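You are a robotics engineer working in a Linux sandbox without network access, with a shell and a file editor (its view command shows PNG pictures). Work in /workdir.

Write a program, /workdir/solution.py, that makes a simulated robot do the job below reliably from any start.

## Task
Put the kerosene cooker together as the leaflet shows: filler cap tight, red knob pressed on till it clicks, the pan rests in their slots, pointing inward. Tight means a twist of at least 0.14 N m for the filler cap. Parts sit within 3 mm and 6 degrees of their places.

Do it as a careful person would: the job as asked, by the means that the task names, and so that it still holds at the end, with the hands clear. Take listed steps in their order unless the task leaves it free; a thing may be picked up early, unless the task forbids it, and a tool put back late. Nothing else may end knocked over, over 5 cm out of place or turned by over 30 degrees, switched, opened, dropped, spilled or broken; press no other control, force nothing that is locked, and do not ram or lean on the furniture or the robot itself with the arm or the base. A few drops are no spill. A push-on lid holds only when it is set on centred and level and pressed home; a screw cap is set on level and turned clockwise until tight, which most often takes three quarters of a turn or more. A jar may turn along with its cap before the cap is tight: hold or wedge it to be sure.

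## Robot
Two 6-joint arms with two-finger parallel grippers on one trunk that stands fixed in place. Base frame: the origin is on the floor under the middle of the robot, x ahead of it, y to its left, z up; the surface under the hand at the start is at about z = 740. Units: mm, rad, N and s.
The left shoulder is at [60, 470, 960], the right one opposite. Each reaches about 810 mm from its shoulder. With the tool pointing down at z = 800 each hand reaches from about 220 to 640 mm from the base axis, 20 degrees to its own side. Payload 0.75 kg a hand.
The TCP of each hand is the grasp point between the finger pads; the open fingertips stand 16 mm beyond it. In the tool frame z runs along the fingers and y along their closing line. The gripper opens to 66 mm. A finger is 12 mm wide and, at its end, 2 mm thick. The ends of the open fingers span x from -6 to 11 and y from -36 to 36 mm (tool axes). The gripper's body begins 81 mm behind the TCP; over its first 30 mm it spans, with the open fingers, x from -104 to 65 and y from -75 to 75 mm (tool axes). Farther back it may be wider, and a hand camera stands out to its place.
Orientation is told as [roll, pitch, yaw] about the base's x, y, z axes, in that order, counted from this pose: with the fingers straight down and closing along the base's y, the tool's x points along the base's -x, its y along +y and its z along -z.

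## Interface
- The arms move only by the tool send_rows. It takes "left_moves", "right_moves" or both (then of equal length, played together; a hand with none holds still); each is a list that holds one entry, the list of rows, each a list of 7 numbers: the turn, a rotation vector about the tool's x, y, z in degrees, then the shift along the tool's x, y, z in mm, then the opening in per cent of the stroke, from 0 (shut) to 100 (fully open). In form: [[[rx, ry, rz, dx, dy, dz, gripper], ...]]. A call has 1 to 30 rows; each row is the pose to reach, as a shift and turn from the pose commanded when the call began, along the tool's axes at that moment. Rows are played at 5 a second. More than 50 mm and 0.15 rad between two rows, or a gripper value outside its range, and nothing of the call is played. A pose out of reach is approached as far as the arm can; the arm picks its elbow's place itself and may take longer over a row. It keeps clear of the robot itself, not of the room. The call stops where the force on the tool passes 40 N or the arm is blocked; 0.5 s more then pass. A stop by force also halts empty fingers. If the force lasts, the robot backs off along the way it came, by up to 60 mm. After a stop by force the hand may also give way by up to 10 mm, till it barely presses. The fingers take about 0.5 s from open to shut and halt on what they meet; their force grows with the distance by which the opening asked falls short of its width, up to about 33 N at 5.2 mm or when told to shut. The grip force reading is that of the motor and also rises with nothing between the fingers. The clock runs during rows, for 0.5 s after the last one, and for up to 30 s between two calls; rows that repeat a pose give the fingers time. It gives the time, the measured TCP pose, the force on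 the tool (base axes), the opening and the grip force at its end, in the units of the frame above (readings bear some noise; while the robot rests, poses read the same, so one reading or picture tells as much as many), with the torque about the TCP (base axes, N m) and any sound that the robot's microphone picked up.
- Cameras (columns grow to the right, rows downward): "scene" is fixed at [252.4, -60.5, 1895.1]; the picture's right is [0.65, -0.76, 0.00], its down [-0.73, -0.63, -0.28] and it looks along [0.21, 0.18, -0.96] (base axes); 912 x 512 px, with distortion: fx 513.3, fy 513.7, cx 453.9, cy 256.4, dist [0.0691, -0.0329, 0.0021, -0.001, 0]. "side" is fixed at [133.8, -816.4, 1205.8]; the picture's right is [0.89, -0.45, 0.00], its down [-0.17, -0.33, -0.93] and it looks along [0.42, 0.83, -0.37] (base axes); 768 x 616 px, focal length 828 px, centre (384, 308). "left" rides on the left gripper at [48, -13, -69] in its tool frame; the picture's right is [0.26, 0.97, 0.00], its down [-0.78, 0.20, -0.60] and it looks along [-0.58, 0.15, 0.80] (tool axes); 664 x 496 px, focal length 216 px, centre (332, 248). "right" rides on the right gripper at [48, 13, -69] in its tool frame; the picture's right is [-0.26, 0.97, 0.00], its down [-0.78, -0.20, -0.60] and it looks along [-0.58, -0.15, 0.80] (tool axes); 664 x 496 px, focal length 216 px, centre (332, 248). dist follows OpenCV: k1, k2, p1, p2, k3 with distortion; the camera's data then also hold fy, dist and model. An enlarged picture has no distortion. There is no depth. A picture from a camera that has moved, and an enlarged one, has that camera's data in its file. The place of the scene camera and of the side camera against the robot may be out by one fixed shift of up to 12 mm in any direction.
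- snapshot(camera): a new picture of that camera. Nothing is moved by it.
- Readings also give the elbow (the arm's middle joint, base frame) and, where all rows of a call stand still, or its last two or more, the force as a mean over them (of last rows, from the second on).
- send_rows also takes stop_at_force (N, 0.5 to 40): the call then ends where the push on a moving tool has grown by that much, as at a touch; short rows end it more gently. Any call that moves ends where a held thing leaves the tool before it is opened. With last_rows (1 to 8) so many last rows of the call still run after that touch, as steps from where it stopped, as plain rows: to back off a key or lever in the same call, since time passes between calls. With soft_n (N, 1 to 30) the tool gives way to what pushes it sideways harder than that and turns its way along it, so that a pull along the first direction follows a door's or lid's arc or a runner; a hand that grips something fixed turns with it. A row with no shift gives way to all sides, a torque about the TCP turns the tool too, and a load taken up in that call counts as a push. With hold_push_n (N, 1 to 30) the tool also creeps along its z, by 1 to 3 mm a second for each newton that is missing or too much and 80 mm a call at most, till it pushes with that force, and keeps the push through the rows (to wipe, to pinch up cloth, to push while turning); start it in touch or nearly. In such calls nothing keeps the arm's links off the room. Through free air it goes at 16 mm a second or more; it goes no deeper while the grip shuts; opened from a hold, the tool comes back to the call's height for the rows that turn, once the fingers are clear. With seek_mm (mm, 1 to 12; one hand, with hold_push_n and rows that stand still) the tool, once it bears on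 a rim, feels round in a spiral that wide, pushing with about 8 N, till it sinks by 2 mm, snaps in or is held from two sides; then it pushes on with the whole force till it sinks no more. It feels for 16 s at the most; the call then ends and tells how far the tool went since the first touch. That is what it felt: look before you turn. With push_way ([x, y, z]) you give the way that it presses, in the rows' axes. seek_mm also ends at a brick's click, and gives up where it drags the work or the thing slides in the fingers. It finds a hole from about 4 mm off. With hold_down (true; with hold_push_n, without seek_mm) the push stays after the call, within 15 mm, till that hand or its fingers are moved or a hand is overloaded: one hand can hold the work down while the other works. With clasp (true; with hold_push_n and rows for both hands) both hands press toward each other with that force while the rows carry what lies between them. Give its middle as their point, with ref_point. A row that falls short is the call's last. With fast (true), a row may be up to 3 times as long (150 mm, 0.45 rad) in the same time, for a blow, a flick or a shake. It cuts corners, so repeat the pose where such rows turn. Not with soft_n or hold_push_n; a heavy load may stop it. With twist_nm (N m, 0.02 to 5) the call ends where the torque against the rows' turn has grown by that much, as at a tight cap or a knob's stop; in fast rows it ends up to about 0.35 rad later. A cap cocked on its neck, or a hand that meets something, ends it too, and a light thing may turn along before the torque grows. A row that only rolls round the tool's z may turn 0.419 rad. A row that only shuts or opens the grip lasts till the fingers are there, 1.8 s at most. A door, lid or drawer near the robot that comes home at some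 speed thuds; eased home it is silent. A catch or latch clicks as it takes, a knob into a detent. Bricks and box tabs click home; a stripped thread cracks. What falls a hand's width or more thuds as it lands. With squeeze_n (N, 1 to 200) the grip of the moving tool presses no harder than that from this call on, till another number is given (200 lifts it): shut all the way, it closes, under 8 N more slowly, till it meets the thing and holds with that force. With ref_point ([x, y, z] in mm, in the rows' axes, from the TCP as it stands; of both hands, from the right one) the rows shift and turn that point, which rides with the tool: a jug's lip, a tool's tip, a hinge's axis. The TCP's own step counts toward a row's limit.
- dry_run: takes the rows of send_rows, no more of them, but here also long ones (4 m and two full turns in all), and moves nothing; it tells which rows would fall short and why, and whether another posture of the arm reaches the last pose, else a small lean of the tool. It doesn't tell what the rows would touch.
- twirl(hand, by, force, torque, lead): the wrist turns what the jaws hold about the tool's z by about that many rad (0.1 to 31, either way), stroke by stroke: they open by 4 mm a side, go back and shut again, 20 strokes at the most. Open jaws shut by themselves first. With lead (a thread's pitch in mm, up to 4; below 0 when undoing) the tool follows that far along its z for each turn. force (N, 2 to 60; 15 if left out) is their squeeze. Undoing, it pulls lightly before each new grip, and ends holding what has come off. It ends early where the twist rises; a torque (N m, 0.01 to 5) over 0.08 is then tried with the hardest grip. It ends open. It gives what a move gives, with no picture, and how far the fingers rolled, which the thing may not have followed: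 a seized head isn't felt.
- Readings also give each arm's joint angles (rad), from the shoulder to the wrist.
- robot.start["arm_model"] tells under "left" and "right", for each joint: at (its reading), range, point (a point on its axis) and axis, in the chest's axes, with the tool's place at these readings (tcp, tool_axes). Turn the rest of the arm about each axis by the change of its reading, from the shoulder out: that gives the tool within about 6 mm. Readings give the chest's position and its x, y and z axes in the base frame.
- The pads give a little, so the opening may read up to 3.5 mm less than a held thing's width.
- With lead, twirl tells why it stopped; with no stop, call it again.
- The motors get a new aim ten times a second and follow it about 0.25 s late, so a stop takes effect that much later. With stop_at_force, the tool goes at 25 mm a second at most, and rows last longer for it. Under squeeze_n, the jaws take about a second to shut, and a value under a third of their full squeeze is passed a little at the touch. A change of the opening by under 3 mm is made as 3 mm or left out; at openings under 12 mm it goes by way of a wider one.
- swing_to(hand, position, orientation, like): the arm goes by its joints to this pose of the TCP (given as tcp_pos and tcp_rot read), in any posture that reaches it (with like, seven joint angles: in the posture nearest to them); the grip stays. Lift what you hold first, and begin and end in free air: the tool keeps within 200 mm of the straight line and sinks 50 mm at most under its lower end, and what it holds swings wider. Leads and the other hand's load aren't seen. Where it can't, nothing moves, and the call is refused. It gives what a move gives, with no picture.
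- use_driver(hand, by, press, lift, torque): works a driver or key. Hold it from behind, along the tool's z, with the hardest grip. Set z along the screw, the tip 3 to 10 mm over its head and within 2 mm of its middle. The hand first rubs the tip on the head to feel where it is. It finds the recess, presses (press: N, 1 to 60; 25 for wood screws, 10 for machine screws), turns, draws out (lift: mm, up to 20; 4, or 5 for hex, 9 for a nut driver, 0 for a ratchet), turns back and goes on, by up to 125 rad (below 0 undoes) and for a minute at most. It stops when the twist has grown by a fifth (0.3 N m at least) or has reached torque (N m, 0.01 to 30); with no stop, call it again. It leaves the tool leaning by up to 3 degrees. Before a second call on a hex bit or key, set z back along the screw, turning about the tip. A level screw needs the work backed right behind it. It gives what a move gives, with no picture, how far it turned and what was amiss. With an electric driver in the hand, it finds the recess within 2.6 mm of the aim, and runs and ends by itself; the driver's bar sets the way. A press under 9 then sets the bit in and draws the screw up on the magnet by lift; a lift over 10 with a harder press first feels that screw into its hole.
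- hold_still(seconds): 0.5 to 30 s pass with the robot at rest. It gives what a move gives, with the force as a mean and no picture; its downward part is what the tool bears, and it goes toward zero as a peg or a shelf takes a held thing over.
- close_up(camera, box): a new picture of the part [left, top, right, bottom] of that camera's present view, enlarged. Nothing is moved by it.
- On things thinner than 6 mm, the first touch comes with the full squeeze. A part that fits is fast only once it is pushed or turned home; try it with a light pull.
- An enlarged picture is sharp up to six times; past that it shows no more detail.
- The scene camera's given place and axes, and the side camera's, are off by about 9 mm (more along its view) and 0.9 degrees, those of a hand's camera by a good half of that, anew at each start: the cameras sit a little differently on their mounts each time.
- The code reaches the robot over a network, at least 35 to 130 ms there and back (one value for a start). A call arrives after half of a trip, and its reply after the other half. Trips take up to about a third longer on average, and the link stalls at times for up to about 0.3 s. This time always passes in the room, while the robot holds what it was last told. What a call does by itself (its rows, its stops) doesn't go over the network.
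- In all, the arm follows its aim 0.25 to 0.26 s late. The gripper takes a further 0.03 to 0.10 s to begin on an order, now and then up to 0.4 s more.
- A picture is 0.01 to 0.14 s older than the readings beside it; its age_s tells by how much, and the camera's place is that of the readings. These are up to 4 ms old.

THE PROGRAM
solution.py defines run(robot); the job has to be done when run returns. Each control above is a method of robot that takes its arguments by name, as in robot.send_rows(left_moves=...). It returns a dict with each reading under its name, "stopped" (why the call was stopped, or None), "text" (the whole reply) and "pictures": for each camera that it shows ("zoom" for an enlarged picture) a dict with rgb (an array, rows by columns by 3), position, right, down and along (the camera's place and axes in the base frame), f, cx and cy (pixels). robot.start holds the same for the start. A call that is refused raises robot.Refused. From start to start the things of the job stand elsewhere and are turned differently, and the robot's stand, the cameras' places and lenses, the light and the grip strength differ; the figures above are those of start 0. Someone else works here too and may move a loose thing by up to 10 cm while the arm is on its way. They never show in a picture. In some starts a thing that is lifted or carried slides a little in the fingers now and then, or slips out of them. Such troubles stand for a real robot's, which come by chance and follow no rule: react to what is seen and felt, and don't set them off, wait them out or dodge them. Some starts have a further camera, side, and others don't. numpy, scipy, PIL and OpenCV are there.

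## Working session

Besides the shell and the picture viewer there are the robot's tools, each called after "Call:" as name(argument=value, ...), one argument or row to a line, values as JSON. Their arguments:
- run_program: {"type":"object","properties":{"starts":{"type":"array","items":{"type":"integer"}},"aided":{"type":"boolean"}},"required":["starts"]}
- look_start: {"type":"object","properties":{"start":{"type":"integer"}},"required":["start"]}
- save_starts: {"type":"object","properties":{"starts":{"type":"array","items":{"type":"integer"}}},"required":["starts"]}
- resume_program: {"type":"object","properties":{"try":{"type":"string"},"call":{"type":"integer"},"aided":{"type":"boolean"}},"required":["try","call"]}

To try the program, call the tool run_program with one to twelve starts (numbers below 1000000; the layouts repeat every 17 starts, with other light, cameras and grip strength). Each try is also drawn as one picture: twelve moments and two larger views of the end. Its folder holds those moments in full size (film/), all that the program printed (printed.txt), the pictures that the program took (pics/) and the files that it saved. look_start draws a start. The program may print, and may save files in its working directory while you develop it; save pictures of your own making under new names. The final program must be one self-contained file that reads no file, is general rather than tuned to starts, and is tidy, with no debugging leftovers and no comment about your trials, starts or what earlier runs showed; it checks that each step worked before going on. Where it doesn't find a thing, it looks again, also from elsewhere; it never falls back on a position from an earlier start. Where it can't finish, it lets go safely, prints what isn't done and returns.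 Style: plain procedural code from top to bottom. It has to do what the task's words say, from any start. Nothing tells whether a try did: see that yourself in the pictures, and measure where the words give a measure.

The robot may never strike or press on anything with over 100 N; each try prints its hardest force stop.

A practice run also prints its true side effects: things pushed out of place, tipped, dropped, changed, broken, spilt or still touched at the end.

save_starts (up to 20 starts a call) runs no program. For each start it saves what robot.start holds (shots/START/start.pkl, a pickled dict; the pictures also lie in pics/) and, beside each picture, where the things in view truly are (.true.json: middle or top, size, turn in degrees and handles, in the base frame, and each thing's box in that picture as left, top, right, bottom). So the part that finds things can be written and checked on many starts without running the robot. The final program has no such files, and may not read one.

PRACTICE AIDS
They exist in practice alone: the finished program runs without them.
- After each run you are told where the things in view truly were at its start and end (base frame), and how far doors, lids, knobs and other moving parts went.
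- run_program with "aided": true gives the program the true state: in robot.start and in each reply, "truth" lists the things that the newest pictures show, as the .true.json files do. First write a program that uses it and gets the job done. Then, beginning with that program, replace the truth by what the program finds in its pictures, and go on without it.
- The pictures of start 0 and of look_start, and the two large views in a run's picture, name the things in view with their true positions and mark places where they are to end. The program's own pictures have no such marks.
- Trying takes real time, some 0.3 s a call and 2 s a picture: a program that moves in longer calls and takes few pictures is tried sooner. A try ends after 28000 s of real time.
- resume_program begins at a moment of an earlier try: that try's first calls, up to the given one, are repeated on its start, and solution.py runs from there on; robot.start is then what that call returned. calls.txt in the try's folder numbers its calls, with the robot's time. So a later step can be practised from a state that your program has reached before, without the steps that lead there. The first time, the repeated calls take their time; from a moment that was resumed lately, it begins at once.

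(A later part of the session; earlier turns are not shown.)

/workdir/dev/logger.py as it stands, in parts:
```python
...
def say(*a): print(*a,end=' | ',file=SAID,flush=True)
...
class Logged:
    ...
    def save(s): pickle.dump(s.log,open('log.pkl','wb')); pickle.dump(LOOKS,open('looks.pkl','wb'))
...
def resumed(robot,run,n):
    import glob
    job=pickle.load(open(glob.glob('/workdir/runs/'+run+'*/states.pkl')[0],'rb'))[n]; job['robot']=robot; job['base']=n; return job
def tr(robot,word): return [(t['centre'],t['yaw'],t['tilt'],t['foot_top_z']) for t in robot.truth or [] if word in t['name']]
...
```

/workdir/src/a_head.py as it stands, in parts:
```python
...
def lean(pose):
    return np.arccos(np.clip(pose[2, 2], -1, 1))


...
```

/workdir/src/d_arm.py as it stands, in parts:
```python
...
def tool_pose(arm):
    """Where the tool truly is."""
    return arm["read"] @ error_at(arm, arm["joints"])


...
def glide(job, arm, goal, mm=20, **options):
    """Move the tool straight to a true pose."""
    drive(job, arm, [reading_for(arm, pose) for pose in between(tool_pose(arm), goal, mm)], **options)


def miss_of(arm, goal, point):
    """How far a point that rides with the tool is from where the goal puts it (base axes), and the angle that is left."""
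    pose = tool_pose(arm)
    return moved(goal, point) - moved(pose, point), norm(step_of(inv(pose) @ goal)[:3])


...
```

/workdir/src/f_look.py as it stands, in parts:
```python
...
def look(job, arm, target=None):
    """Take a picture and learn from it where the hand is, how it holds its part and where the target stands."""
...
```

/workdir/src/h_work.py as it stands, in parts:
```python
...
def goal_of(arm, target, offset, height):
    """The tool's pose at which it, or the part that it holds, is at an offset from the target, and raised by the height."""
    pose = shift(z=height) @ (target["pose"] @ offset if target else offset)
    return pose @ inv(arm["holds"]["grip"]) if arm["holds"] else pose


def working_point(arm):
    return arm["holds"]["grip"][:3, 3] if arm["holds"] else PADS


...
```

```bash
cd /workdir && cat src/e_map.py src/g_plan.py
```

```text
# ---------------------------------------------------------------- the map
# A thing has a name, a kind and a pose. A mounted one has a seat on the tank, a held one a grip in the tool.

PARTS = ("cap", "knob", "narrow sleeve", "spreader", "wide sleeve", "drum", "ring", "rest 1", "rest 2", "rest 3")
FOOTPRINTS = {"tank": 117, "ring": 94, "drum": 48, "wide sleeve": 29, "narrow sleeve": 20, "spreader": 21, "cap": 17,
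              "knob": 11, "rest": 31}
NOT_ROUND = ("tank", "ring", "rest")


def new_thing(name):
    return {"name": name, "kind": name.rstrip(" 123"), "pose": None, "seat": None, "grip": None}


def among(thing, things):
    return any(thing is other for other in things)


def standing(job, but=()):
    """The things that are on the map and in no hand."""
    return [thing for thing in job["things"].values() if thing["pose"] is not None and thing["grip"] is None and not among(thing, but)]


def with_mounted(job, thing):
    return [thing] + [other for other in job["things"].values() if thing["kind"] == "tank" and other["seat"] is not None]


def model_of(job, thing):
    """The bodies of a thing and of what is mounted on it, in its own frame."""
    return [(SHAPES[other["kind"]], np.eye(4) if other is thing else other["seat"]) for other in with_mounted(job, thing)]


def bodies_of(things, view):
    return [(SHAPES[thing["kind"]], view @ thing["pose"]) for thing in things]


def put(job, thing, pose):
    """Enter a thing's pose in the map; what is mounted on the tank goes with it."""
    for other in with_mounted(job, thing):
        other["pose"] = pose if other is thing else pose @ other["seat"]


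def table_grid():
    return np.stack(np.meshgrid(np.arange(200, 860, 4.0), np.arange(-650, 650, 4.0), TABLE), -1)[:, :, 0]


def enlarged_picture(job, camera, view=None):
    """The table as a camera sees it, three times as large, put together from close-ups of equal brightness."""
    whole = job["robot"].snapshot(camera=camera)["pictures"][camera]
    size, plain = np.array(whole["rgb"].shape[1::-1]), picture_of(whole)
    view = inv(plain["pose"]) if view is None else view
    spots = pixels(plain, moved(view, table_grid()[::4, ::4].reshape(-1, 3)))
    canvas = np.zeros((*(3 * size[::-1]), 3), np.float32)
    for cell in np.ndindex(3, 3):
        left, top, right, bottom = box = [int(value) for edge in (0.01, 0.35) for value in (0.32 * np.array(cell) + edge) * size]
        if ((spots > box[:2]) & (spots < box[2:])).all(1).sum() > 40:
            tile = job["robot"].close_up(camera=camera, box=box)["pictures"]["zoom"]
            gain = np.percentile(whole["rgb"][top:bottom, left:right], 70) / np.percentile(tile["rgb"], 70)
            scale = 3 * plain["f"] / tile["f"]
            offset = 3 * plain["centre"] - 0.5 - scale * (np.array([tile["cx"], tile["cy"]]) - 0.5)
            cv2.warpAffine(np.float32(gain * tile["rgb"]), np.c_[np.eye(2) * scale, offset], canvas.shape[1::-1], canvas,
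                           cv2.INTER_LINEAR, cv2.BORDER_TRANSPARENT)
    picture = picture_of(dict(whole, rgb=canvas, f=3 * plain["f"], cx=3 * whole["cx"], cy=3 * whole["cy"]))
    spots = pixels(picture, moved(view, table_grid()[40:-40, 15:-40]))
    return dict(picture, view=view, fingers=[], white=np.percentile(sample(picture, spots, 2)[in_view(picture, spots)], 60, axis=0))


def find_top(job, picture):
    """Note the outline of the table top."""
    grid = table_grid()
    light = sample(picture, pixels(picture, moved(picture["view"], grid)), 2)
    _, labels, stats, _ = cv2.connectedComponentsWithStats((norm(light - picture["white"], axis=2) < 0.5).astype(np.uint8))
    job["top"] = ConvexHull(grid[labels == 1 + stats[1:, 4].argmax(), :2]).equations


def inside_top(job, places):
    """How far places lie inside the table's outline."""
    return -(places[..., :2] @ job["top"][:, :2].T + job["top"][:, 2]).max(-1)


def off_leaflet(x, y, z):
    """How far points are from the room at the back of the table in which the leaflet stands."""
    return np.maximum(np.maximum(715 + 0.3 * (z - TABLE) - x, -130 - y), z - 1010)


def busy_places(job, picture, kind):
    """Places on the table, 4 mm apart, where there is room for this kind of thing and more than the bare top shows."""
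    grid = table_grid()
    probes = moved(picture["view"], grid + (70 * (kind == "ring"), 0, 0.8 * SHAPES[kind]["middle"][2]))
    spots = pixels(picture, probes)
    busy = (norm(sample(picture, spots, 2) - picture["white"], axis=2) > 0.6).astype(np.uint8)
    busy = (cv2.dilate(busy, np.ones((3, 3))) > 0) & in_view(picture, spots, 30) & (off_leaflet(*grid.T).T > 0)
    for other in standing(job):
        busy &= norm(grid[..., :2] - other["pose"][:2, 3], axis=2) > FOOTPRINTS[other["kind"]]
    hidden = np.isfinite(cast(picture["fingers"] + bodies_of(standing(job), picture["view"]), unit(probes[busy]))[0])
    return grid[busy][~hidden & (inside_top(job, grid[busy]) > 0), :2]


def candidates(picture, model, stances, places, count):
    """The best few poses for a model, tried at every place in every stance."""
    found, cells, view = [], np.unique(places // 120, axis=0, return_inverse=True)[1].ravel(), picture["view"]
    for cell in np.unique(cells):
        here = places[cells == cell]
        middle = here.mean(0)
        changes = np.tile(np.eye(4), (len(here), 1, 1))
        changes[:, :3, 3] = (here - middle) @ view[:3, :2].T
        for stance in stances:
            bodies = placed(model, view @ on_table(*middle) @ stance)
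            rates = rate_colours(picture, colour_marks(picture, bodies, [], 120), changes, 1)
            if rates.max() > 0.35:
                best = np.argsort(-rates)[:60]
                rates = rates[best] + 0.5 * rate_poses(picture, edge_marks(picture, bodies[:1], [], 50), changes[best], 2)
                found += [(rates[i], on_table(*here[best[i]]) @ stance) for i in np.argsort(-rates)[:3]]
    best = []
    for _, pose in sorted(found, key=lambda item: -item[0]):
        if len(best) < count and all(norm(other[:3, 3] - pose[:3, 3]) > 18 for other in best):
            best.append(pose)
    return best


def best_turn(picture, model, pose):
    """The turn about its own axis at which a model with a round outline fits best."""
    body = picture["view"] @ pose
    body = fit(picture, placed(model, body), [], body, spread(0, (4, 4, 6)))["change"] @ body
    angles = np.radians(np.arange(0, 360, 4))
    rates = [rate_poses(picture, edge_marks(picture, placed(model, body @ spin(a)), [], 400), np.eye(4)[None], 2)[0] for a in angles]
    return on_table(*(inv(picture["view"]) @ body)[:2, 3], angles[np.argmax(rates)])


def judge(job, picture, model, pose, prior):
    """Fit a model to the picture from this pose; gives how sure its place is, and the fitted pose."""
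    view = picture["view"]
    others = picture["fingers"] + bodies_of(standing(job), view)
    result = fit(picture, placed(model, view @ pose), others, view @ shift(*moved(pose, model[0][0]["middle"])), prior)
    body = result["change"] @ view @ pose
    colours = rate_colours(picture, colour_marks(picture, placed(model, body), others, 600), np.eye(4)[None], 1)[0]
    return colours * result["score"] * min(result["length"].sum() / 60, 1), inv(view) @ body


def find_tank(job, picture):
    """Find the tank; as it stands upright on the table, it also tells the camera's height and tilt."""
    tank = job["things"]["tank"]
    model = model_of(job, tank)
    tried = [judge(job, picture, model, best_turn(picture, model, pose), spread((1, 1, 5), (3, 3, 10)))
             for pose in candidates(picture, model, [np.eye(4)], busy_places(job, picture, "tank"), 2)]
    score, pose = max(tried, key=lambda item: item[0], default=(0, None))
    say("\ntank %.2f" % score)  # DEBUG
    if score > 0.2:
        put(job, tank, on_table(*pose[:2, 3], heading(pose)))
        picture["view"] = picture["view"] @ pose @ inv(tank["pose"])


def offers_for(job, picture, kind):
    """Poses on the table at which this kind of part may be, each with how sure it is."""
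    model = [(SHAPES[kind], np.eye(4))]
    stances = [spin(angle) for angle in np.radians(np.arange(0, 360, 15 if kind == "rest" else 360))]
    poses = candidates(picture, model, stances, busy_places(job, picture, kind), {"ring": 1, "rest": 6}.get(kind, 3))
    if kind == "ring":
        poses = [best_turn(picture, model, pose) for pose in poses]
    if kind == "rest":
        poses += [pose @ spin(np.pi) for pose in poses]
    return [(*judge(job, picture, model, pose, spread((0, 0, 6 * (kind in NOT_ROUND)), (3, 3, 0))), kind) for pose in poses]


def missing_parts(job):
    return [thing for thing in job["things"].values()
            if thing["kind"] != "tank" and thing["pose"] is None and thing["seat"] is None and thing["grip"] is None]


def find_parts(job, picture, kinds, least):
    """Give each missing part of these kinds the surest pose that no other thing takes up."""
    kinds = sorted({thing["kind"] for thing in missing_parts(job)} & set(kinds))
    offers = [offer for kind in kinds for offer in offers_for(job, picture, kind)]
    for score, pose, kind in sorted(offers, key=lambda offer: -offer[0]):
        thing = next((thing for thing in missing_parts(job) if thing["kind"] == kind), None)
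        free = all(norm(other["pose"][:2, 3] - pose[:2, 3]) > max(FOOTPRINTS[other["kind"]], FOOTPRINTS[kind]) for other in standing(job))
        if score > least and thing and free:
            say(thing["name"], "%.2f" % score, pose[:2, 3].round())  # DEBUG
            put(job, thing, pose)


def find_missing(job, picture):
    """Search a picture for what is not on the map, first for the things that are hardest to mistake."""
    if job["things"]["tank"]["pose"] is None:
        find_tank(job, picture)
    for kinds, least in ((["ring"], 0.2), (set(SHAPES) - {"rest"}, 0.25), (["rest"], 0.35), (SHAPES, 0.19)):
        find_parts(job, picture, kinds, least)


# ---------------------------------------------------------------- room to move

def box_points(outline, half_width, pitch=15):
    """Points on the faces of a prism, from its outline in the tool's x and z."""
    ring = np.vstack([np.linspace(a, b, int(norm(np.subtract(a, b)) / pitch) + 1, endpoint=False)
                      for a, b in zip(outline, outline[1:] + outline[:1])])
    return np.array([(x, y, z) for x, z in ring for y in np.linspace(-half_width, half_width, int(2 * half_width / pitch) + 2)])


HAND_POINTS = np.vstack([
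    box_points(oblong(-22, 22, -100, -70), 76), box_points(oblong(22, 36, -101, -94), 60),
    box_points(oblong(-26, 24, -215, -100), 24, 20), box_points(oblong(43, 67, -94, -70), 25),
    box_points([(-104, -100), (-26, -112), (-26, -148), (-114, -126)], 31)])
FINGER_POINTS = np.array([(x, y, z) for z, x0, x1, y1 in ((16, -2.4, 7.5, 1.7), (4, -6, 10, 6.6), (-10, -11, 13, 12.4),
                                                           (-25, -15, 16, 18.5), (-44, -23, 31, 28), (-60, -23, 30, 28))
                          for x in (x0, (x0 + x1) / 2, x1) for y in (y1 / 6, y1)])
COLUMNS = {kind: [(0, 0, FOOTPRINTS[kind], 2 * SHAPES[kind]["middle"][2])] for kind in SHAPES}
COLUMNS["rest"] = [(x, 0, 7, 35) for x in np.linspace(-26, 26, 6)]
COLUMNS["tank"] = [(0, 0, 117, 48), (0, 0, 52, 90), (*NECK, 13, 82), (*PIN, 4, 74), (*PIN, 14, 61), (118, 0, 10, 61)] + [
    (95 * np.cos(a), 95 * np.sin(a), 11, 177) for a in np.radians(POSTS)]


def columns_of(things):
    """Upright columns that cover the things: x, y, radius and the height of the top."""
    columns = [(*moved(thing["pose"], (x, y, 0))[:2], radius, thing["pose"][2, 3] + top)
               for thing in things for x, y, radius, top in COLUMNS[thing["kind"]]]
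    return np.reshape(columns, (-1, 4))


def clearance(arm, tools, opening, columns, carried=np.zeros((0, 3))):
    """For a stack of tool poses, how far hand, forearm and carried points stay from the columns, the table and the leaflet."""
    fingers = np.vstack([(FINGER_POINTS + (0, opening / 2, 0)) * (1, side, 1) for side in (-1, 1)])
    points = np.vstack([fingers, carried, HAND_POINTS]) @ tools[:, :3, :3].transpose(0, 2, 1) + tools[:, None, :3, 3]
    wrists = tools[:, :3, 3] - arm["links"][2] * tools[:, :3, 2]
    back = unit(arm["shoulder"] - wrists)
    forearm = [wrists + along * back + aside * np.cross(back, UP) - (0, 0, 35 - along / 8)
               for along in range(0, 280, 20) for aside in (-30, -10, 10, 30)]
    x, y, z = np.concatenate([points, np.stack(forearm, 1)], 1).T
    room = off_leaflet(x, y, z)
    room[len(fingers):] = np.minimum(room, z - TABLE)[len(fingers):]
    for middle_x, middle_y, radius, top in columns:
        room = np.minimum(room, np.maximum(np.hypot(x - middle_x, y - middle_y) - radius, z - top))
    return room.min(0)


def lifted(arm, pose, height):
    """The pose raised by so much, and leaning away from the shoulder as little as its reach asks."""
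    axis = unit(np.cross(pose[:3, 3] - arm["shoulder"], UP))
    poses = np.tile(shift(z=height) @ pose, (30, 1, 1))
    poses[:, :3, :3] = rotation(np.outer(np.radians(np.arange(0, 60, 2)), axis)) @ pose[:3, :3]
    return poses[np.argmax(true_joints(arm, poses)[:, 2] > LOWEST[2])]


def travel(job, arm, goal):
    """Go up, across above everything, and down to the goal."""
    start, columns = tool_pose(arm), columns_of(standing(job))
    carried = moved(arm["holds"]["grip"], SHAPES[arm["holds"]["kind"]]["corners"][::3]) if arm["holds"] else np.zeros((0, 3))
    for height in np.arange(max(start[2, 3], goal[2, 3]), 1200, 15):
        first, last = [true_joints(arm, lifted(arm, pose, height - pose[2, 3])) for pose in (start, goal)]
        count = int(abs((last - first) * (16, 12, 12, 8, 8, 8)).max()) + 2
        across = [shift(*arm["errors"][18:21]) @ chain(arm, joints)[6] for joints in np.linspace(first, last, count)]
        fine = np.array([pose for a, b in zip(across, across[1:]) for pose in [a] + between(a, b, 15)])
        if clearance(arm, fine, arm["opening"], columns, carried).min() > 28:
            break
    up, down = [[lifted(arm, pose, rise) for rise in np.arange(height - pose[2, 3], 0, -25)[1:]] + [lifted(arm, pose, 0)]
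                for pose in (start, goal)]
    drive(job, arm, [reading_for(arm, pose) for pose in up[::-1][1:] + across + down])


def park(job, arm):
    """Take the arm out of the other's way and out of the scene camera's view."""
    side = np.sign(arm["shoulder"][1])
    goal = shift(300, 660 * side, 1070) @ spin(0.67 * side) @ spin(np.pi, (0, 1, 0))
    if norm(tool_pose(arm)[:3, 3] - goal[:3, 3]) > 60:
        travel(job, arm, goal)


def survey(job):
    """Find anew every thing that is in no hand, with the scene camera."""
    for arm in job["arms"].values():
        park(job, arm)
    picture = enlarged_picture(job, "scene", job["scene"])
    for thing in job["things"].values():
        thing["pose"] = None
    find_top(job, picture)
    find_missing(job, picture)
    job["scene"] = picture["view"]


def search_from_above(job, thing):
    """Sweep the table with the hand cameras till the thing is found."""
    for arm in sorted(job["arms"].values(), key=lambda arm: (arm["hand"] == "left") != (thing["kind"] in ("ring", "rest"))):
        side = np.sign(arm["shoulder"][1])
        for x, y, yaw in ((260, 100, 0.6), (290, 330, 0.3), (460, 400, 0.2), (450, 170, 0.5)):
            if thing["pose"] is None:
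                travel(job, arm, shift(x, side * y, 1000) @ spin(-side * yaw) @ spin(np.pi, (0, 1, 0)))
                look(job, arm)
                find_missing(job, dict(enlarged_picture(job, arm["hand"], view_of(arm)), fingers=finger_bodies(arm)))
        park(job, arm)


# ---------------------------------------------------------------- choosing grips
# For each kind: the point between the pads in the part's frame, the width there, and the opening to come and go with.

HOLDS = {"cap": ((0, 0, 11), 34, 50), "knob": ((0, 0, 14), 22, 38), "narrow sleeve": ((0, 0, 62), 40, 58),
         "spreader": ((0, 0, 18.5), 13, 32), "wide sleeve": ((0, 0, 58), 58, 66), "drum": ((0, 46.6, 68), 3, 17),
         "ring": ((0, 70, 7.5), 48, 64), "rest": ((6, 0, 26), 10, 30), "tank": ((95, 0, 135), 17.6, 40)}
SEATS = {"cap": shift(*NECK, 72), "knob": shift(*PIN, 61), "narrow sleeve": shift(z=79), "spreader": shift(z=147),
         "wide sleeve": shift(z=79), "drum": shift(z=79), "ring": shift(z=164)}
ENTRIES = {"cap": (12,), "knob": (13,), "narrow sleeve": (12,), "spreader": (7,), "wide sleeve": (92, 10), "drum": (92, 10),
           "ring": (16,), "rest": (14,)}


def grips_for(kind):
    """Poses of the tool in the part's frame: turned either way round, and tilted about the closing line."""
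    limit = {"ring": 30, "tank": 40}.get(kind, 48)
    tilts = np.radians([tilt for tilt in range(-48, 49, 8) if abs(tilt) <= limit])
    places = np.radians({"ring": range(0, 120, 10), "tank": POSTS}.get(kind, [0]))
    flips = (0, np.pi) if kind in NOT_ROUND + ("drum",) else (0,)
    pads = (1.2, 0, 11) if kind == "cap" else PADS
    return np.array([spin(place) @ shift(*HOLDS[kind][0]) @ spin(flip) @ spin(np.pi + tilt, (0, 1, 0)) @ inv(shift(*pads))
                     for place in places for flip in flips for tilt in tilts])


def same_poses(kind, pose):
    """The poses at which the part looks as it does at this one."""
    return [pose @ spin(np.radians(angle)) for angle in range(0, 360, {"ring": 120, "rest": 360, "tank": 360}.get(kind, 15))]


def rise_of(kind):
    """How far the hand has to rise from its grip till the fingertips are above the part."""
    return 2 * SHAPES[kind]["middle"][2] - HOLDS[kind][0][2] + 7


def grip_costs(arm, kind, poses, grips, rise, columns):
    """For each pose of a part and each grip, how awkward it is to work there; infinite where it cannot be done."""
    tools = (np.array(poses)[:, None] @ grips).reshape(-1, 4, 4)
    joints = np.stack([true_joints(arm, shift(z=height) @ tools) for height in (0, rise)])
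    spare = np.minimum(joints - LOWEST, HIGHEST - joints).min(0)
    costs = np.full(len(tools), np.inf)
    fine = (spare > (0.1, 0.05, 0.05, 0.1, 0.1, 0.15)).all(1)
    if fine.any():
        room = clearance(arm, tools[fine], HOLDS[kind][2], columns)
        tilt = np.arccos(np.clip(-tools[fine, 2, 2], -1, 1))
        stretch = np.maximum(0.4 - spare[fine, 2], 0)
        costs[fine] = np.where(room > 2, 2 * tilt + 0.1 * abs(joints[0, fine, 5]) + 4 * stretch + 10 / (abs(room) + 2), np.inf)
    return costs.reshape(len(poses), len(grips))


def plan_move(job, arm, thing, goals, entry, only_upright=False):
    """The cheapest way for the arm to take a part to one of the goals: its cost, the tool's pose on the part, the goal."""
    kind, columns = thing["kind"], columns_of(standing(job, but=[thing]))
    grips, starts = grips_for(kind), same_poses(kind, thing["pose"])
    if only_upright:
        grips = grips[grips[:, 2, 2] < -0.999]
    taking = grip_costs(arm, kind, starts, grips, rise_of(kind) + 15, columns)
    leaving = grip_costs(arm, kind, goals, grips, max(entry + 10, rise_of(kind)), columns)
    costs = taking.min(0) + leaving.min(0)
    best = costs.argmin()
    return {"cost": costs[best], "arm": arm, "start": starts[taking[:, best].argmin()], "grip": grips[best],
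            "goal": goals[leaving[:, best].argmin()]}
```

```bash
cd /workdir && cat src/h_work.py src/i_mount.py; for f in dev/logger.py dev/lab.py dev/show.py dev/build.sh dev/x2.py dev/x4.py dev/x6.py; do echo "#### $f"; cat $f; done
```

```text
# ---------------------------------------------------------------- taking and setting down

def goal_of(arm, target, offset, height):
    """The tool's pose at which it, or the part that it holds, is at an offset from the target, and raised by the height."""
    pose = shift(z=height) @ (target["pose"] @ offset if target else offset)
    return pose @ inv(arm["holds"]["grip"]) if arm["holds"] else pose


def working_point(arm):
    return arm["holds"]["grip"][:3, 3] if arm["holds"] else PADS


def align(job, arm, target, offset, height, mm):
    """Look and correct till the hand is that near to its goal; gives the last picture."""
    for attempt in range(6):
        picture = look(job, arm, target)
        goal = goal_of(arm, target, offset, height)
        miss, angle = miss_of(arm, goal, working_point(arm))
        say("miss", miss, "%.1f" % np.degrees(angle))  # DEBUG
        if norm(miss * (1, 1, 0.5)) < mm * (1 + attempt / 4) and angle < 0.015 * (1 + mm):
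            return picture
        settle(job, arm, goal, 0.7 * mm, working_point(arm))
    raise Trouble(f"the {arm['hand']} hand does not come to its place")


def take(job, arm, thing, grip):
    """Close the fingers on a thing, with the tool at this pose in the thing's frame."""
    _, width, opening = HOLDS[thing["kind"]]
    rise = rise_of(thing["kind"])
    arm["opening"] = opening
    travel(job, arm, goal_of(arm, thing, grip, rise + 40))
    look(job, arm, thing)
    settle(job, arm, goal_of(arm, thing, grip, rise + 10), 2, PADS)
    align(job, arm, thing, grip, rise + 10, min((opening - width) / 5, 3))
    settle(job, arm, goal_of(arm, thing, grip, 0), 1.2, PADS)
    align(job, arm, thing, grip, 0, 1.6)
    set_opening(job, arm, 0)
    say("width", arm["width"])  # DEBUG
    if not max(width - 5, 0.3) < arm["width"] < width + 4:
        raise Trouble(f"the fingers missed the {thing['name']}")


def pick_up(job, arm, thing, grip):
    take(job, arm, thing, grip)
    thing["grip"], arm["holds"] = inv(tool_pose(arm)) @ thing["pose"], thing
    glide(job, arm, lifted(arm, tool_pose(arm), 30))
    look(job, arm)


def let_go(job, arm):
    """Open the fingers where they are, and rise above the part."""
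    thing = arm["holds"]
    thing["pose"], thing["grip"], arm["holds"] = tool_pose(arm) @ thing["grip"], None, None
    set_opening(job, arm, HOLDS[thing["kind"]][2])
    glide(job, arm, lifted(arm, tool_pose(arm), rise_of(thing["kind"]) + 15), 8)


def lower(job, arm, target, offset, heights, mm):
    """Carry the held part above its place, and down to each of the heights, where it is lined up."""
    travel(job, arm, goal_of(arm, target, offset, heights[0] + 30))
    look(job, arm, target)
    for height in heights:
        settle(job, arm, goal_of(arm, target, offset, height), mm, working_point(arm))
        align(job, arm, target, offset, height, mm)


# ---------------------------------------------------------------- mounting

def screw_down(job, arm):
    """Turn the cap clockwise, in strokes that keep the hand clear of the posts, till the twist rises twice running."""
    middle, stops = arm["aim"], 0
    for stroke in range(24):
        middle = middle @ shift(z=0.4 * (stroke < 15))
        stopped = send(job, arm, between(arm["aim"], middle @ spin(0.6), 5), twist_nm=0.2)
        stops = stops + 1 if stopped else 0
        say("stroke", stroke, stops, arm["width"], arm["reply"][arm["hand"] + "_wrist_torque"][2])  # DEBUG
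        if stops == 2:
            return
        set_opening(job, arm, 46)
        send(job, arm, between(arm["aim"], middle @ spin(-0.6), 5, 0.14))
        set_opening(job, arm, 0)


#### dev/logger.py
import pickle, time
np.set_printoptions(suppress=True,precision=1,linewidth=250)
SAID=open('said.txt','w'); LOOKS={}
def say(*a): print(*a,end=' | ',file=SAID,flush=True)
def remember(job,arm,picture):
    v=view_of(arm); LOOKS[job['robot'].n]=dict(hand=arm['hand'],view=v,mount=arm['mount'],width=arm['width'],tool=tool_pose(arm),read=arm['read'],held=(arm['holds']['kind'],arm['holds']['grip']) if arm['holds'] else None,things=[(t['kind'],t['pose']) for t in standing(job)])
class Logged:
    def __init__(s,robot): s.robot=robot; s.start=robot.start; s.Refused=robot.Refused; s.log=[]; s.r=robot.start; s.truth=robot.start.get('truth'); s.tag=None; s.n=0
    def __getattr__(s,name):
        def call(**k):
            r=getattr(s.robot,name)(**k); s.n+=1
            if 't' in r: s.r=r
            if r.get('truth'): s.truth=r['truth']
            for key in r:
                if 'sound' in key or 'heard' in key or 'micro' in key: say('SOUND',s.n,key,r[key])
            if r.get('stopped'): say('STOP',s.n,r['stopped'])
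            s.log.append(dict(n=s.n,name=name,tag=s.tag,args=k,reply={a:b for a,b in r.items() if a!='pictures'},pics={c:{a:b for a,b in p.items() if a!='rgb'} for c,p in r['pictures'].items()}))
            return r
        return call
    def save(s): pickle.dump(s.log,open('log.pkl','wb')); pickle.dump(LOOKS,open('looks.pkl','wb'))
def new_job(robot):
    return {'robot':robot,'scene':None,'arms':{h:new_arm(robot.start,h) for h in HANDS},'things':{n:new_thing(n) for n in ('tank',)+PARTS}}
import copy,traceback
STATES={}
def checkpoint(job):
    STATES[job['robot'].n+job.get('base',0)]=copy.deepcopy({k:(v if k!='arms' else {h:dict(a,reply=None) for h,a in v.items()}) for k,v in job.items() if k!='robot'}); pickle.dump(STATES,open('states.pkl','wb')); say('\nCHECKPOINT',job['robot'].n+job.get('base',0))
def resumed(robot,run,n):
    import glob
    job=pickle.load(open(glob.glob('/workdir/runs/'+run+'*/states.pkl')[0],'rb'))[n]; job['robot']=robot; job['base']=n; return job
def tr(robot,word): return [(t['centre'],t['yaw'],t['tilt'],t['foot_top_z']) for t in robot.truth or [] if word in t['name']]
def rep(r): say({k:v for k,v in r.items() if k not in('pictures','text','truth') and not k.startswith(('left','chest')) and 'joint' not in k and 'elbow' not in k})
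#### dev/lab.py
import sys,glob,json,pickle,time,os
SRC='/workdir/src/'
for _f in sorted(glob.glob(SRC+'[a-y]_*.py')): exec(compile(open(_f).read(),_f,'exec'),globals())
np.set_printoptions(suppress=True,precision=2,linewidth=200)
def loadpic(f):
    c=json.load(open(f[:-4]+'.json')); c['rgb']=cv2.imread(f)[:,:,::-1].copy(); p=picture_of(c); p['rgb']=c['rgb']; p['file']=f; return p
def loadrun(d):
    log=pickle.load(open(d+'/log.pkl','rb')); fs=sorted(f for f in glob.glob(d+'/pics/*.png') if not f.split('/')[-1].startswith('000')); k=0
    for e in log:
        for cam in e['pics']:
            e['file']=fs[k]; k+=1
    return log
def readT(r,h): return frame(Rotation.from_euler('xyz',r[h+'_tcp_rot']).as_matrix()@np.diag([-1.,1,-1]),r[h+'_tcp_pos'])
KINDS=[('tank','tank'),('cap','cap'),('knob','knob'),('narrow','narrow sleeve'),('spreader','spreader'),('wide','wide sleeve'),('drum','drum'),('ring','ring'),('rest','rest')]
def kind_of(name):
    for a,b in KINDS:
        if a in name: return b
def truthT(t):
    T=on_table(t['centre'][0],t['centre'][1],np.radians(t['yaw']))
    return T@shift(-14.5) if 'tank' in t['name'] else T
def draw(p,bodies,others=(),k=1,im=None,col=(0,255,255),gamma=.65):
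    if im is None: im=cv2.resize(((rgb_of(p)[:,:,::-1]/255.)**gamma*255).astype(np.uint8),None,fx=k,fy=k,interpolation=cv2.INTER_CUBIC)
    m=edge_marks(p,bodies,others,1500)
    for u,c in zip(pixels(p,m['points']),m['contrast']): cv2.circle(im,(int((u[0]*k-.5)*16),int((u[1]*k-.5)*16)),10,col if norm(c)>.25 else (255,128,0),-1,cv2.LINE_AA,4)
    return im
def truth_of(s):
    t=json.load(open(glob.glob(f'/workdir/shots/{s%17}/pics/*scene.true.json')[0])); t=t if isinstance(t,list) else t['things']
    return [(kind_of(x['name']),truthT(x)) for x in t if abs(x['centre'][1])<640 and kind_of(x['name']) and 'leaflet' not in x['name']]
def loadmosaic(d):
    m=pickle.load(open(d+'/mosaic.pkl','rb')); m['light']=tint_of(cv2.imread(d+'/mosaic.png')[:,:,::-1].astype(np.float32)/180); m['blurred']={}; return m
def rgb_of(p): L=p['light']; return np.clip((np.exp((L+L.mean(-1,keepdims=True))/2)-.1)*180,0,255)
def say(*a): pass
def remember(*a): pass
def new_job0(s=0):
    st=pickle.load(open(f'/workdir/shots/{s%17}/start.pkl','rb'))
    return {'scene':None,'arms':{h:new_arm(st,h) for h in HANDS},'things':{n:new_thing(n) for n in ('tank',)+PARTS}}
def true_job(s):
    job=new_job0(s); i=0
    for k,T in truth_of(s):
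        if k=='rest': i+=1
        job['things'][k+' %d'%i if k=='rest' else k]['pose']=T
    job['top']=ConvexHull([(240,-640),(900,-640),(900,640),(240,640)]).equations
    return job
class Replay:
    def __init__(s,d,n=0):
        s.log=loadrun(d); s.i=[i for i,e in enumerate(s.log) if e['name']=='snapshot' and e['args']['camera']=='scene'][n]
    def nxt(s,**k):
        e=s.log[s.i]; s.i+=1; c=list(e['pics'])[0]; return {'pictures':{c:dict(e['pics'][c],rgb=cv2.imread(e['file'])[:,:,::-1].copy())}}
    snapshot=close_up=nxt
def mosaic_of(d,n=0): return enlarged_picture({'robot':Replay(d,n)},'scene')
#### dev/show.py
# show.py run n1 n2 ... : hand pictures of these calls with the believed shapes drawn in
exec(open('/workdir/dev/lab.py').read())
d=glob.glob('/workdir/runs/'+sys.argv[1])[0]; log=loadrun(d); looks=pickle.load(open(d+'/looks.pkl','rb')); ims=[]
crop='-c' in sys.argv; raw='-r' in sys.argv
for n in [int(a) for a in sys.argv[2:] if a[0]!='-']:
    e=log[n-1]; p=loadpic(e['file']); L=looks.get(n); k=2 if crop else 1
    B=[]
    if L:
        B=[(SHAPES[a],L['view']@T) for a,T in L['things']]+[(FINGERS[s],L['mount']@shift(0,s*L['width']/2)) for s in(-1,1)]
        if L['held']: B.append((SHAPES[L['held'][0]],L['mount']@L['held'][1]))
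    im=draw(p,B,k=k) if B and not raw else cv2.resize((255*(p['rgb'][:,:,::-1]/255.)**.65).astype(np.uint8),None,fx=k,fy=k,interpolation=cv2.INTER_CUBIC)
    im=im[250:746,332:996].copy() if crop else cv2.resize(im,(664,496)); cv2.putText(im,str(n),(5,20),0,.7,(0,0,255),2); ims.append(im)
c=min(len(ims),3)
while len(ims)%c: ims.append(0*ims[0])
cv2.imwrite('/workdir/tmp/m.png',np.vstack([np.hstack(ims[i:i+c]) for i in range(0,len(ims),c)]))
#### dev/build.sh
#!/bin/bash
# build.sh tail.py : solution.py = src + dev logging + experiment
cd /workdir; cat src/[a-y]_*.py dev/logger.py "$@" > solution.py; python3 -m py_compile solution.py
#### dev/x2.py
import traceback
def run(robot):
    robot=Logged(robot); job=new_job(robot)
    try:
        survey(job); arm=job['arms']['right']; tank=job['things']['tank']
        for name in ('narrow sleeve','spreader','wide sleeve','drum'):
            say('\n====',name); th=job['things'][name]
            plan=plan_move(job,arm,th,same_poses(name,tank['pose']@SEATS[name]),ENTRIES[name][0]); say('cost',plan['cost'],'tilt',np.degrees(np.arccos(-plan['grip'][2,2])))
            if plan['cost']>99: continue
            seat=inv(tank['pose'])@plan['goal']; th['pose']=plan['start']
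            pick_up(job,arm,th,plan['grip'])
            lower(job,arm,tank,seat,[h+6 for h in ENTRIES[name]],1.2)
            glide(job,arm,goal_of(arm,tank,seat,-3),5); look(job,arm,tank); say('down',miss_of(arm,goal_of(arm,tank,seat,0),working_point(arm)),arm['reply']['right_wrist_force'])
            let_go(job,arm); th['seat']=inv(tank['pose'])@th['pose']
            p=look(job,arm,tank); m=measure(job,arm,p,th)
            if m is not None: say('seated',step_of(inv(tank['pose']@seat)@m)*(57,57,57,1,1,1))
            th['seat']=seat; put(job,tank,tank['pose'])
        park(job,arm)
    except Exception: traceback.print_exc()
    robot.save()
#### dev/x4.py
def tr(robot,word):
    return [(t['centre'],t['yaw'],t['tilt'],t['foot_top_z']) for t in robot.truth or [] if word in t['name']]
def run(robot):
    robot=Logged(robot)
    def rows(a,b,g,dz=0,n=None):
        n=n or int(abs(b-a)/6)+1
        return [[[0,0,(b-a)*(i+1)/n,0,0,dz*(i+1)/n,g] for i in range(n)]]
    def show(tag,r):
        robot.snapshot(camera='right')
        print(tag,r['stopped'],'roll %.2f'%r['right_joint angles'][6],r['right_tcp_pos'],r['right_wrist_force'],r['right_wrist_torque'],r['right_grip_width'],tr(robot,'filler'),tr(robot,'tank')[0][:2],[ (k,r[k]) for k in r if not k.startswith(('left','right','chest')) and k not in('pictures','text','truth','t','stopped')])
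    r=robot.hold_still(seconds=.5); zero=-.62
    for k in range(14):
        at=np.degrees(r['right_joint angles'][6]-zero)
        r=robot.send_rows(right_moves=rows(at,35,0,0.5),twist_nm=0.25); show('turn',r)
        if r['stopped']: print(r['text'][:900]); break
        r=robot.send_rows(right_moves=rows(0,0,68))
        r=robot.send_rows(right_moves=rows(0,-70,68,n=9))
        r=robot.send_rows(right_moves=rows(0,0,0))
    r=robot.hold_still(seconds=1); show('hold',r)
    r=robot.send_rows(right_moves=rows(0,0,68)); show('open',r)
    robot.save()
#### dev/x6.py
def run(robot):
    robot=Logged(robot); job=new_job(robot)
    try:
        survey(job); arm=job['arms']['right']; tank=job['things']['tank']
        for th in missing_parts(job): search_from_above(job,th)
        name='cap'; th=job['things'][name]
        goals=[tank['pose']@SEATS[name]@spin(a) for a in (np.radians(d) for d in (0,180))]
        plan=plan_move(job,arm,th,goals,ENTRIES[name][0],True); say('cost',plan['cost'])
        seat=inv(tank['pose'])@plan['goal']; th['pose']=plan['start']
        pick_up(job,arm,th,plan['grip'])
        lower(job,arm,tank,seat,[16],1.0)
        glide(job,arm,goal_of(arm,tank,seat,4),4); look(job,arm,tank); say('down',miss_of(arm,goal_of(arm,tank,seat,0),working_point(arm)),tr(robot,'filler'))
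        screw_down(job,arm); let_go(job,arm); th['seat']=seat; put(job,tank,tank['pose'])
        p=look(job,arm,tank); m=measure(job,arm,p,th); say('seated',step_of(inv(tank['pose']@seat)@m)*(57,57,57,1,1,1),tr(robot,'filler'))
        name='knob'; th=job['things'][name]
        plan=plan_move(job,arm,th,same_poses(name,tank['pose']@SEATS[name]),ENTRIES[name][0]); say('cost',plan['cost'],'tilt',np.degrees(np.arccos(-plan['grip'][2,2])))
        seat=inv(tank['pose'])@plan['goal']; th['pose']=plan['start']
        pick_up(job,arm,th,plan['grip'])
        lower(job,arm,tank,seat,[17],1.0); job['seat']=seat; checkpoint(job)
        glide(job,arm,goal_of(arm,tank,seat,-2),4); look(job,arm,tank); say('down',miss_of(arm,goal_of(arm,tank,seat,0),working_point(arm)),tr(robot,'knob')); rep(arm['reply']); checkpoint(job)
        for f in (6,10,14,18,24):
            send(job,arm,[arm['aim']]*12,hold_push_n=f,push_way=(-arm['aim'][2,:3]).tolist()); look(job,arm,tank); say('push',f,miss_of(arm,goal_of(arm,tank,seat,0),working_point(arm)),tr(robot,'knob')); rep(arm['reply'])
    except Exception: traceback.print_exc()
    robot.save()
```

```bash
cd /workdir && tail -c 3500 runs/017_start15/said.txt; echo; tail -20 runs/017_start15/calls.txt | cut -c1-220
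cat > dev/x7.py <<'EOF'
def run(robot):
    robot=Logged(robot); job=resumed(robot,'017',145)
    try:
        arm=job['arms']['right']; tank=job['things']['tank']; seat=job['seat']
        for h in (15,13,11,9,7,5,3,1,-1):
            for k in range(2):
                g=goal_of(arm,tank,seat,h)
                glide(job,arm,g,2)
                say('\nH',h,'read miss',miss_of(arm,g,working_point(arm))[0],arm['reply']['right_wrist_force'])
                look(job,arm,tank); g=goal_of(arm,tank,seat,h); m=miss_of(arm,g,working_point(arm))[0]
                say('\n   SEEN',m,'lean %.1f'%np.degrees(lean(tool_pose(arm)@arm['holds']['grip'])),tr(robot,'knob'))
                if norm(m[:2])<1: break
    except Exception: traceback.print_exc()
    robot.save()
EOF
dev/build.sh dev/x7.py
```

```text
 0.5  0.2 -0.3  0.4 -0.1 -0. ] | narrow sleeve 8 0.71 382 [ 0.2  0.  -0.   0.  -0.  -0.2] | tank 2 0.53 1655 [-0.1 -0.   0.   0.2 -0.4  0.2] | down (array([ -4.9,  -4.8, -11.3]), np.float64(0.03402791426060243)) [([432.0, -147.0, 825.0], 33.0, 13, [811.0, 839.0])] | {'stopped': None, 't': 270.5, 'right_tcp_pos': [436.1, -153.5, 835.9], 'right_tcp_rot': [0.035, -0.286, 1.056], 'right_wrist_force': [1.7, 0.9, 11.5], 'right_wrist_torque': [-0.12, 0.11, -0.05], 'right_grip_width': 20.6, 'right_finger_force': 32.3} | 
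CHECKPOINT 147 | 
look 149 | grip 0.56 [ 0.4  1.3 -0.2  0.8 -0.  -1. ] | narrow sleeve 8 0.67 386 [ 0.1  0.  -0.  -0.1  0.2 -0.1] | tank 2 0.54 1651 [-0.1 -0.  -0.   0.  -0.3 -0.1] | push 6 (array([ -4.2,  -3.7, -11.6]), np.float64(0.025518272890394184)) [([431.0, -147.0, 825.0], 33.0, 13, [811.0, 839.0])] | {'stopped': None, 't': 273.8, 'right_tcp_pos': [436.0, -153.3, 835.7], 'right_tcp_rot': [0.035, -0.286, 1.056], 'right_wrist_force': [1.5, 2.0, 8.5], 'right_mean force': [1.77, 2.09, 8.98], 'right_wrist_torque': [-0.09, 0.06, -0.06], 'right_grip_width': 20.6, 'right_finger_force': 32.1} | 
look 151 | grip 0.44 [-0.1 -0.2  0.1 -0.2  0.3 -0.2] | narrow sleeve 8 0.75 339 [ 0.1  0.  -0.  -0.   0.1  0.2] | tank 2 0.50 1633 [-0.  -0.   0.1 -0.1 -0.1 -0.1] | push 10 (array([-3.3, -5.2, -5.3]), np.float64(0.022944543406989634)) [([430.0, -146.0, 820.0], 31.0, 31, [803.0, 837.0])] | {'stopped': None, 't': 277.2, 'right_tcp_pos': [435.3, -152.0, 829.1], 'right_tcp_rot': [0.035, -0.285, 1.059], 'right_wrist_force': [0.9, 0.7, 11.6], 'right_mean force': [-0.06, 1.16, 10.41], 'right_wrist_torque': [0.02, 0.07, -0.13], 'right_grip_width': 20.3, 'right_finger_force': 31.9} | 
look 153 | grip 0.40 [-0.1 -0.1  0.1  0.5  0.2  0.4] | narrow sleeve 8 0.73 359 [ 0.1  0.  -0.  -0.1  0.2  0.1] | tank 2 0.57 1633 [-0.  -0.   0.1  0.2 -0.3 -0.2] | push 14 (array([-3.3, -5.5, -4.5]), np.float64(0.025241734215965848)) [([430.0, -146.0, 820.0], 30.0, 33, [802.0, 837.0])] | {'stopped': None, 't': 280.5, 'right_tcp_pos': [435.7, -151.7, 828.9], 'right_tcp_rot': [0.033, -0.29, 1.063], 'right_wrist_force': [-1.5, -0.2, 15.5], 'right_mean force': [-1.21, 0.02, 15.09], 'right_wrist_torque': [-0.14, 0.05, 0.02], 'right_grip_width': 20.3, 'right_finger_force': 31.9} | 
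look 155 | grip 0.44 [-0.1 -0.   0.1 -0.3 -0.  -0.6] | narrow sleeve 8 0.75 325 [ 0.1  0.1  0.   0.1 -0.1 -0.2] | tank 2 0.52 1702 [-0.1  0.  -0.1 -0.1 -0.  -0.6] | push 18 (array([-4.3, -7. , -4. ]), np.float64(0.029454831697035545)) [([431.0, -145.0, 820.0], 29.0, 38, [802.0, 837.0])] | {'stopped': None, 't': 284.0, 'right_tcp_pos': [436.6, -150.8, 828.4], 'right_tcp_rot': [0.031, -0.295, 1.059], 'right_wrist_force': [-4.8, -1.6, 17.9], 'right_mean force': [-3.71, -2.39, 18.61], 'right_wrist_torque': [-0.11, 0.03, -0.02], 'right_grip_width': 20.3, 'right_finger_force': 32.1} | 
look 157 | grip 0.15 [-0.2  1.2  0.  -1.3 -0.2 -1. ] | grip 0.63 [ 0.7 19.7 -1.4  1.  -0.5 -9.9] | narrow sleeve 8 0.91 153 [ 0.1 -0.  -0.   0.   0.4  0.4] | tank 2 0.53 1598 [-0.1  0.1 -0.1 -0.3 -0.6  0. ] | push 24 (array([-1.4, -0.9, -5.6]), np.float64(0.3198770781872993)) [([430.0, -147.0, 819.0], 20.0, 25, [803.0, 836.0])] | {'stopped': None, 't': 287.4, 'right_tcp_pos': [437.7, -149.2, 819.1], 'right_tcp_rot': [0.03, -0.302, 1.061], 'right_wrist_force': [-8.3, -5.9, 26.8], 'right_mean force': [-5.45, -3.84, 23.57], 'right_wrist_torque': [-0.2, 0.25, -0.02], 'right_grip_width': 17.4, 'right_finger_force': 32.4} | 
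138 263.9 s send_rows
139 264.7 s send_rows
140 264.8 s snapshot
141 265.9 s send_rows
142 266.7 s send_rows
143 267.5 s send_rows
144 268.3 s send_rows
145 268.3 s snapshot
146 270.5 s send_rows
147 270.5 s snapshot
148 273.8 s send_rows
149 273.9 s snapshot
150 277.2 s send_rows
151 277.2 s snapshot
152 280.5 s send_rows
153 280.5 s snapshot
154 284.0 s send_rows
155 284.1 s snapshot
156 287.4 s send_rows
157 287.4 s snapshot
```

Call:
resume_program(
  try="017_start15",
  call=145,
  aided=true,
)

```text
start 15: the program ran to its end; ended at 286 s after 26 calls; force stops 0; side effects: stove knob is still touched; picture: runs/018_start15/film.png
truly, at the start (base frame, mm): kerosene cooker tank middle [423.0, -32.0, 829.0], turned -88.0 degrees; narrow flame sleeve middle [410.0, -480.0, 777.0], turned -166.0 degrees; flame spreader middle [281.0, -307.0, 752.0], turned -54.0 degrees; wide flame sleeve middle [599.0, -83.0, 775.0], turned -5.0 degrees; heat drum middle [497.0, -309.0, 780.0], turned -62.0 degrees; cooker top ring middle [541.0, 239.0, 749.0], turned -105.0 degrees; pan rest middle [379.0, 190.0, 757.0], turned -148.0 degrees; pan rest middle [261.0, 96.0, 757.0], turned 114.0 degrees; pan rest middle [311.0, 346.0, 757.0], turned 15.0 degrees; filler cap middle [366.0, -289.0, 749.0], turned -179.0 degrees; wick lever knob middle [577.0, -159.0, 751.0], turned -5.0 degrees
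truly, at the end (base frame, mm): kerosene cooker tank middle [424.0, -30.0, 829.0], turned -88.0 degrees; narrow flame sleeve middle [410.0, -480.0, 777.0], turned -166.0 degrees; flame spreader middle [281.0, -307.0, 752.0], turned -54.0 degrees; wide flame sleeve middle [599.0, -83.0, 775.0], turned -5.0 degrees; heat drum middle [497.0, -309.0, 780.0], turned -62.0 degrees; cooker top ring middle [541.0, 239.0, 749.0], turned -105.0 degrees; pan rest middle [379.0, 190.0, 757.0], turned -148.0 degrees; pan rest middle [261.0, 96.0, 757.0], turned 114.0 degrees; pan rest middle [311.0, 346.0, 757.0], turned 15.0 degrees; filler cap middle [335.0, -19.0, 821.0], turned -113.0 degrees; wick lever knob middle [427.0, -151.0, 815.0], turned 32.0 degrees
```

```bash
cd /workdir && grep -E "^H|SEEN|SOUND|STOP" runs/018_start15/said.txt | sed -e 's/| look.*//' | cut -c1-250; python3 dev/show.py 018_start15 2 8 12 16 20 26 -c
```

```text
H 15 read miss [-1.5 -0.6 -3. ] [2.9, 1.2, 3.0] | 
   SEEN [-1.4 -1.1 -2.9] lean 0.3 [([429.0, -150.0, 831.0], 32.0, 2, [820.0, 843.0])] | 
H 15 read miss [-1.  -0.8 -0.9] [4.0, 4.0, 0.5] | 
   SEEN [-0.9 -0.4 -0.7] lean 0.6 [([428.0, -151.0, 829.0], 32.0, 2, [818.0, 841.0])] | 
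H 13 read miss [-1.4  0.7 -2.1] [0.5, -0.5, 1.2] | 
   SEEN [-1.5  0.3 -2.2] lean 0.5 [([429.0, -151.0, 829.0], 32.0, 2, [817.0, 841.0])] | 
H 13 read miss [-2.4  0.5 -1.1] [5.8, 3.5, -0.6] | 
   SEEN [-2.4  0.5 -1.1] lean 0.5 [([430.0, -151.0, 828.0], 32.0, 3, [816.0, 840.0])] | 
H 11 read miss [-1.3 -0.4  0. ] [7.8, 5.6, -2.4] | 
   SEEN [-1.2 -0.2  0.3] lean 0.1 [([429.0, -151.0, 825.0], 32.0, 3, [813.0, 837.0])] | 
H 11 read miss [-0.5  0.2  0.3] [8.4, 6.8, -4.1] | 
   SEEN [-0.6  0.4  0.1] lean 0.4 [([428.0, -152.0, 825.0], 32.0, 3, [813.0, 837.0])] | 
H 9 read miss [-1.2 -0.6 -1.9] [5.0, 3.5, 0.4] | 
   SEEN [-0.8 -0.9 -1.6] lean 0.1 [([428.0, -150.0, 825.0], 32.0, 4, [813.0, 836.0])] | 
H 9 read miss [-0.2 -0.9 -0.6] [5.3, 4.3, 0.9] | 
   SEEN [-0.7 -0.7 -0.4] lean 0.1 [([428.0, -151.0, 823.0], 32.0, 4, [811.0, 835.0])] | 
H 7 read miss [-0.1 -0.9 -0.2] [5.3, 3.6, -0.7] | 
   SEEN [ 0.1 -0.7 -0.2] lean 0.4 [([427.0, -151.0, 821.0], 32.0, 4, [809.0, 833.0])] | 
H 5 read miss [-0.4 -0.5 -1.7] [0.3, -0.2, 0.7] | 
   SEEN [-0.2 -0.5 -1.7] lean 0.2 [([427.0, -151.0, 821.0], 32.0, 4, [809.0, 833.0])] | 
H 3 read miss [-0.3 -0.5 -2.4] [-0.6, 0.2, 3.2] | 
   SEEN [-0.2 -0.4 -2.5] lean 0.2 [([427.0, -151.0, 819.0], 32.0, 5, [807.0, 831.0])] | 
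H 1 read miss [ 0.3 -0.8 -2.5] [-0.6, -0.7, 3.3] | 
   SEEN [ 0.2 -0.8 -2.6] lean 0.3 [([427.0, -150.0, 818.0], 32.0, 5, [806.0, 830.0])] | 
H -1 read miss [-0.  -0.7 -1.9] [-0.6, -0.5, 3.7] | 
   SEEN [-0.  -0.9 -1.7] lean 0.3 [([427.0, -151.0, 815.0], 32.0, 5, [803.0, 827.0])] | 
```

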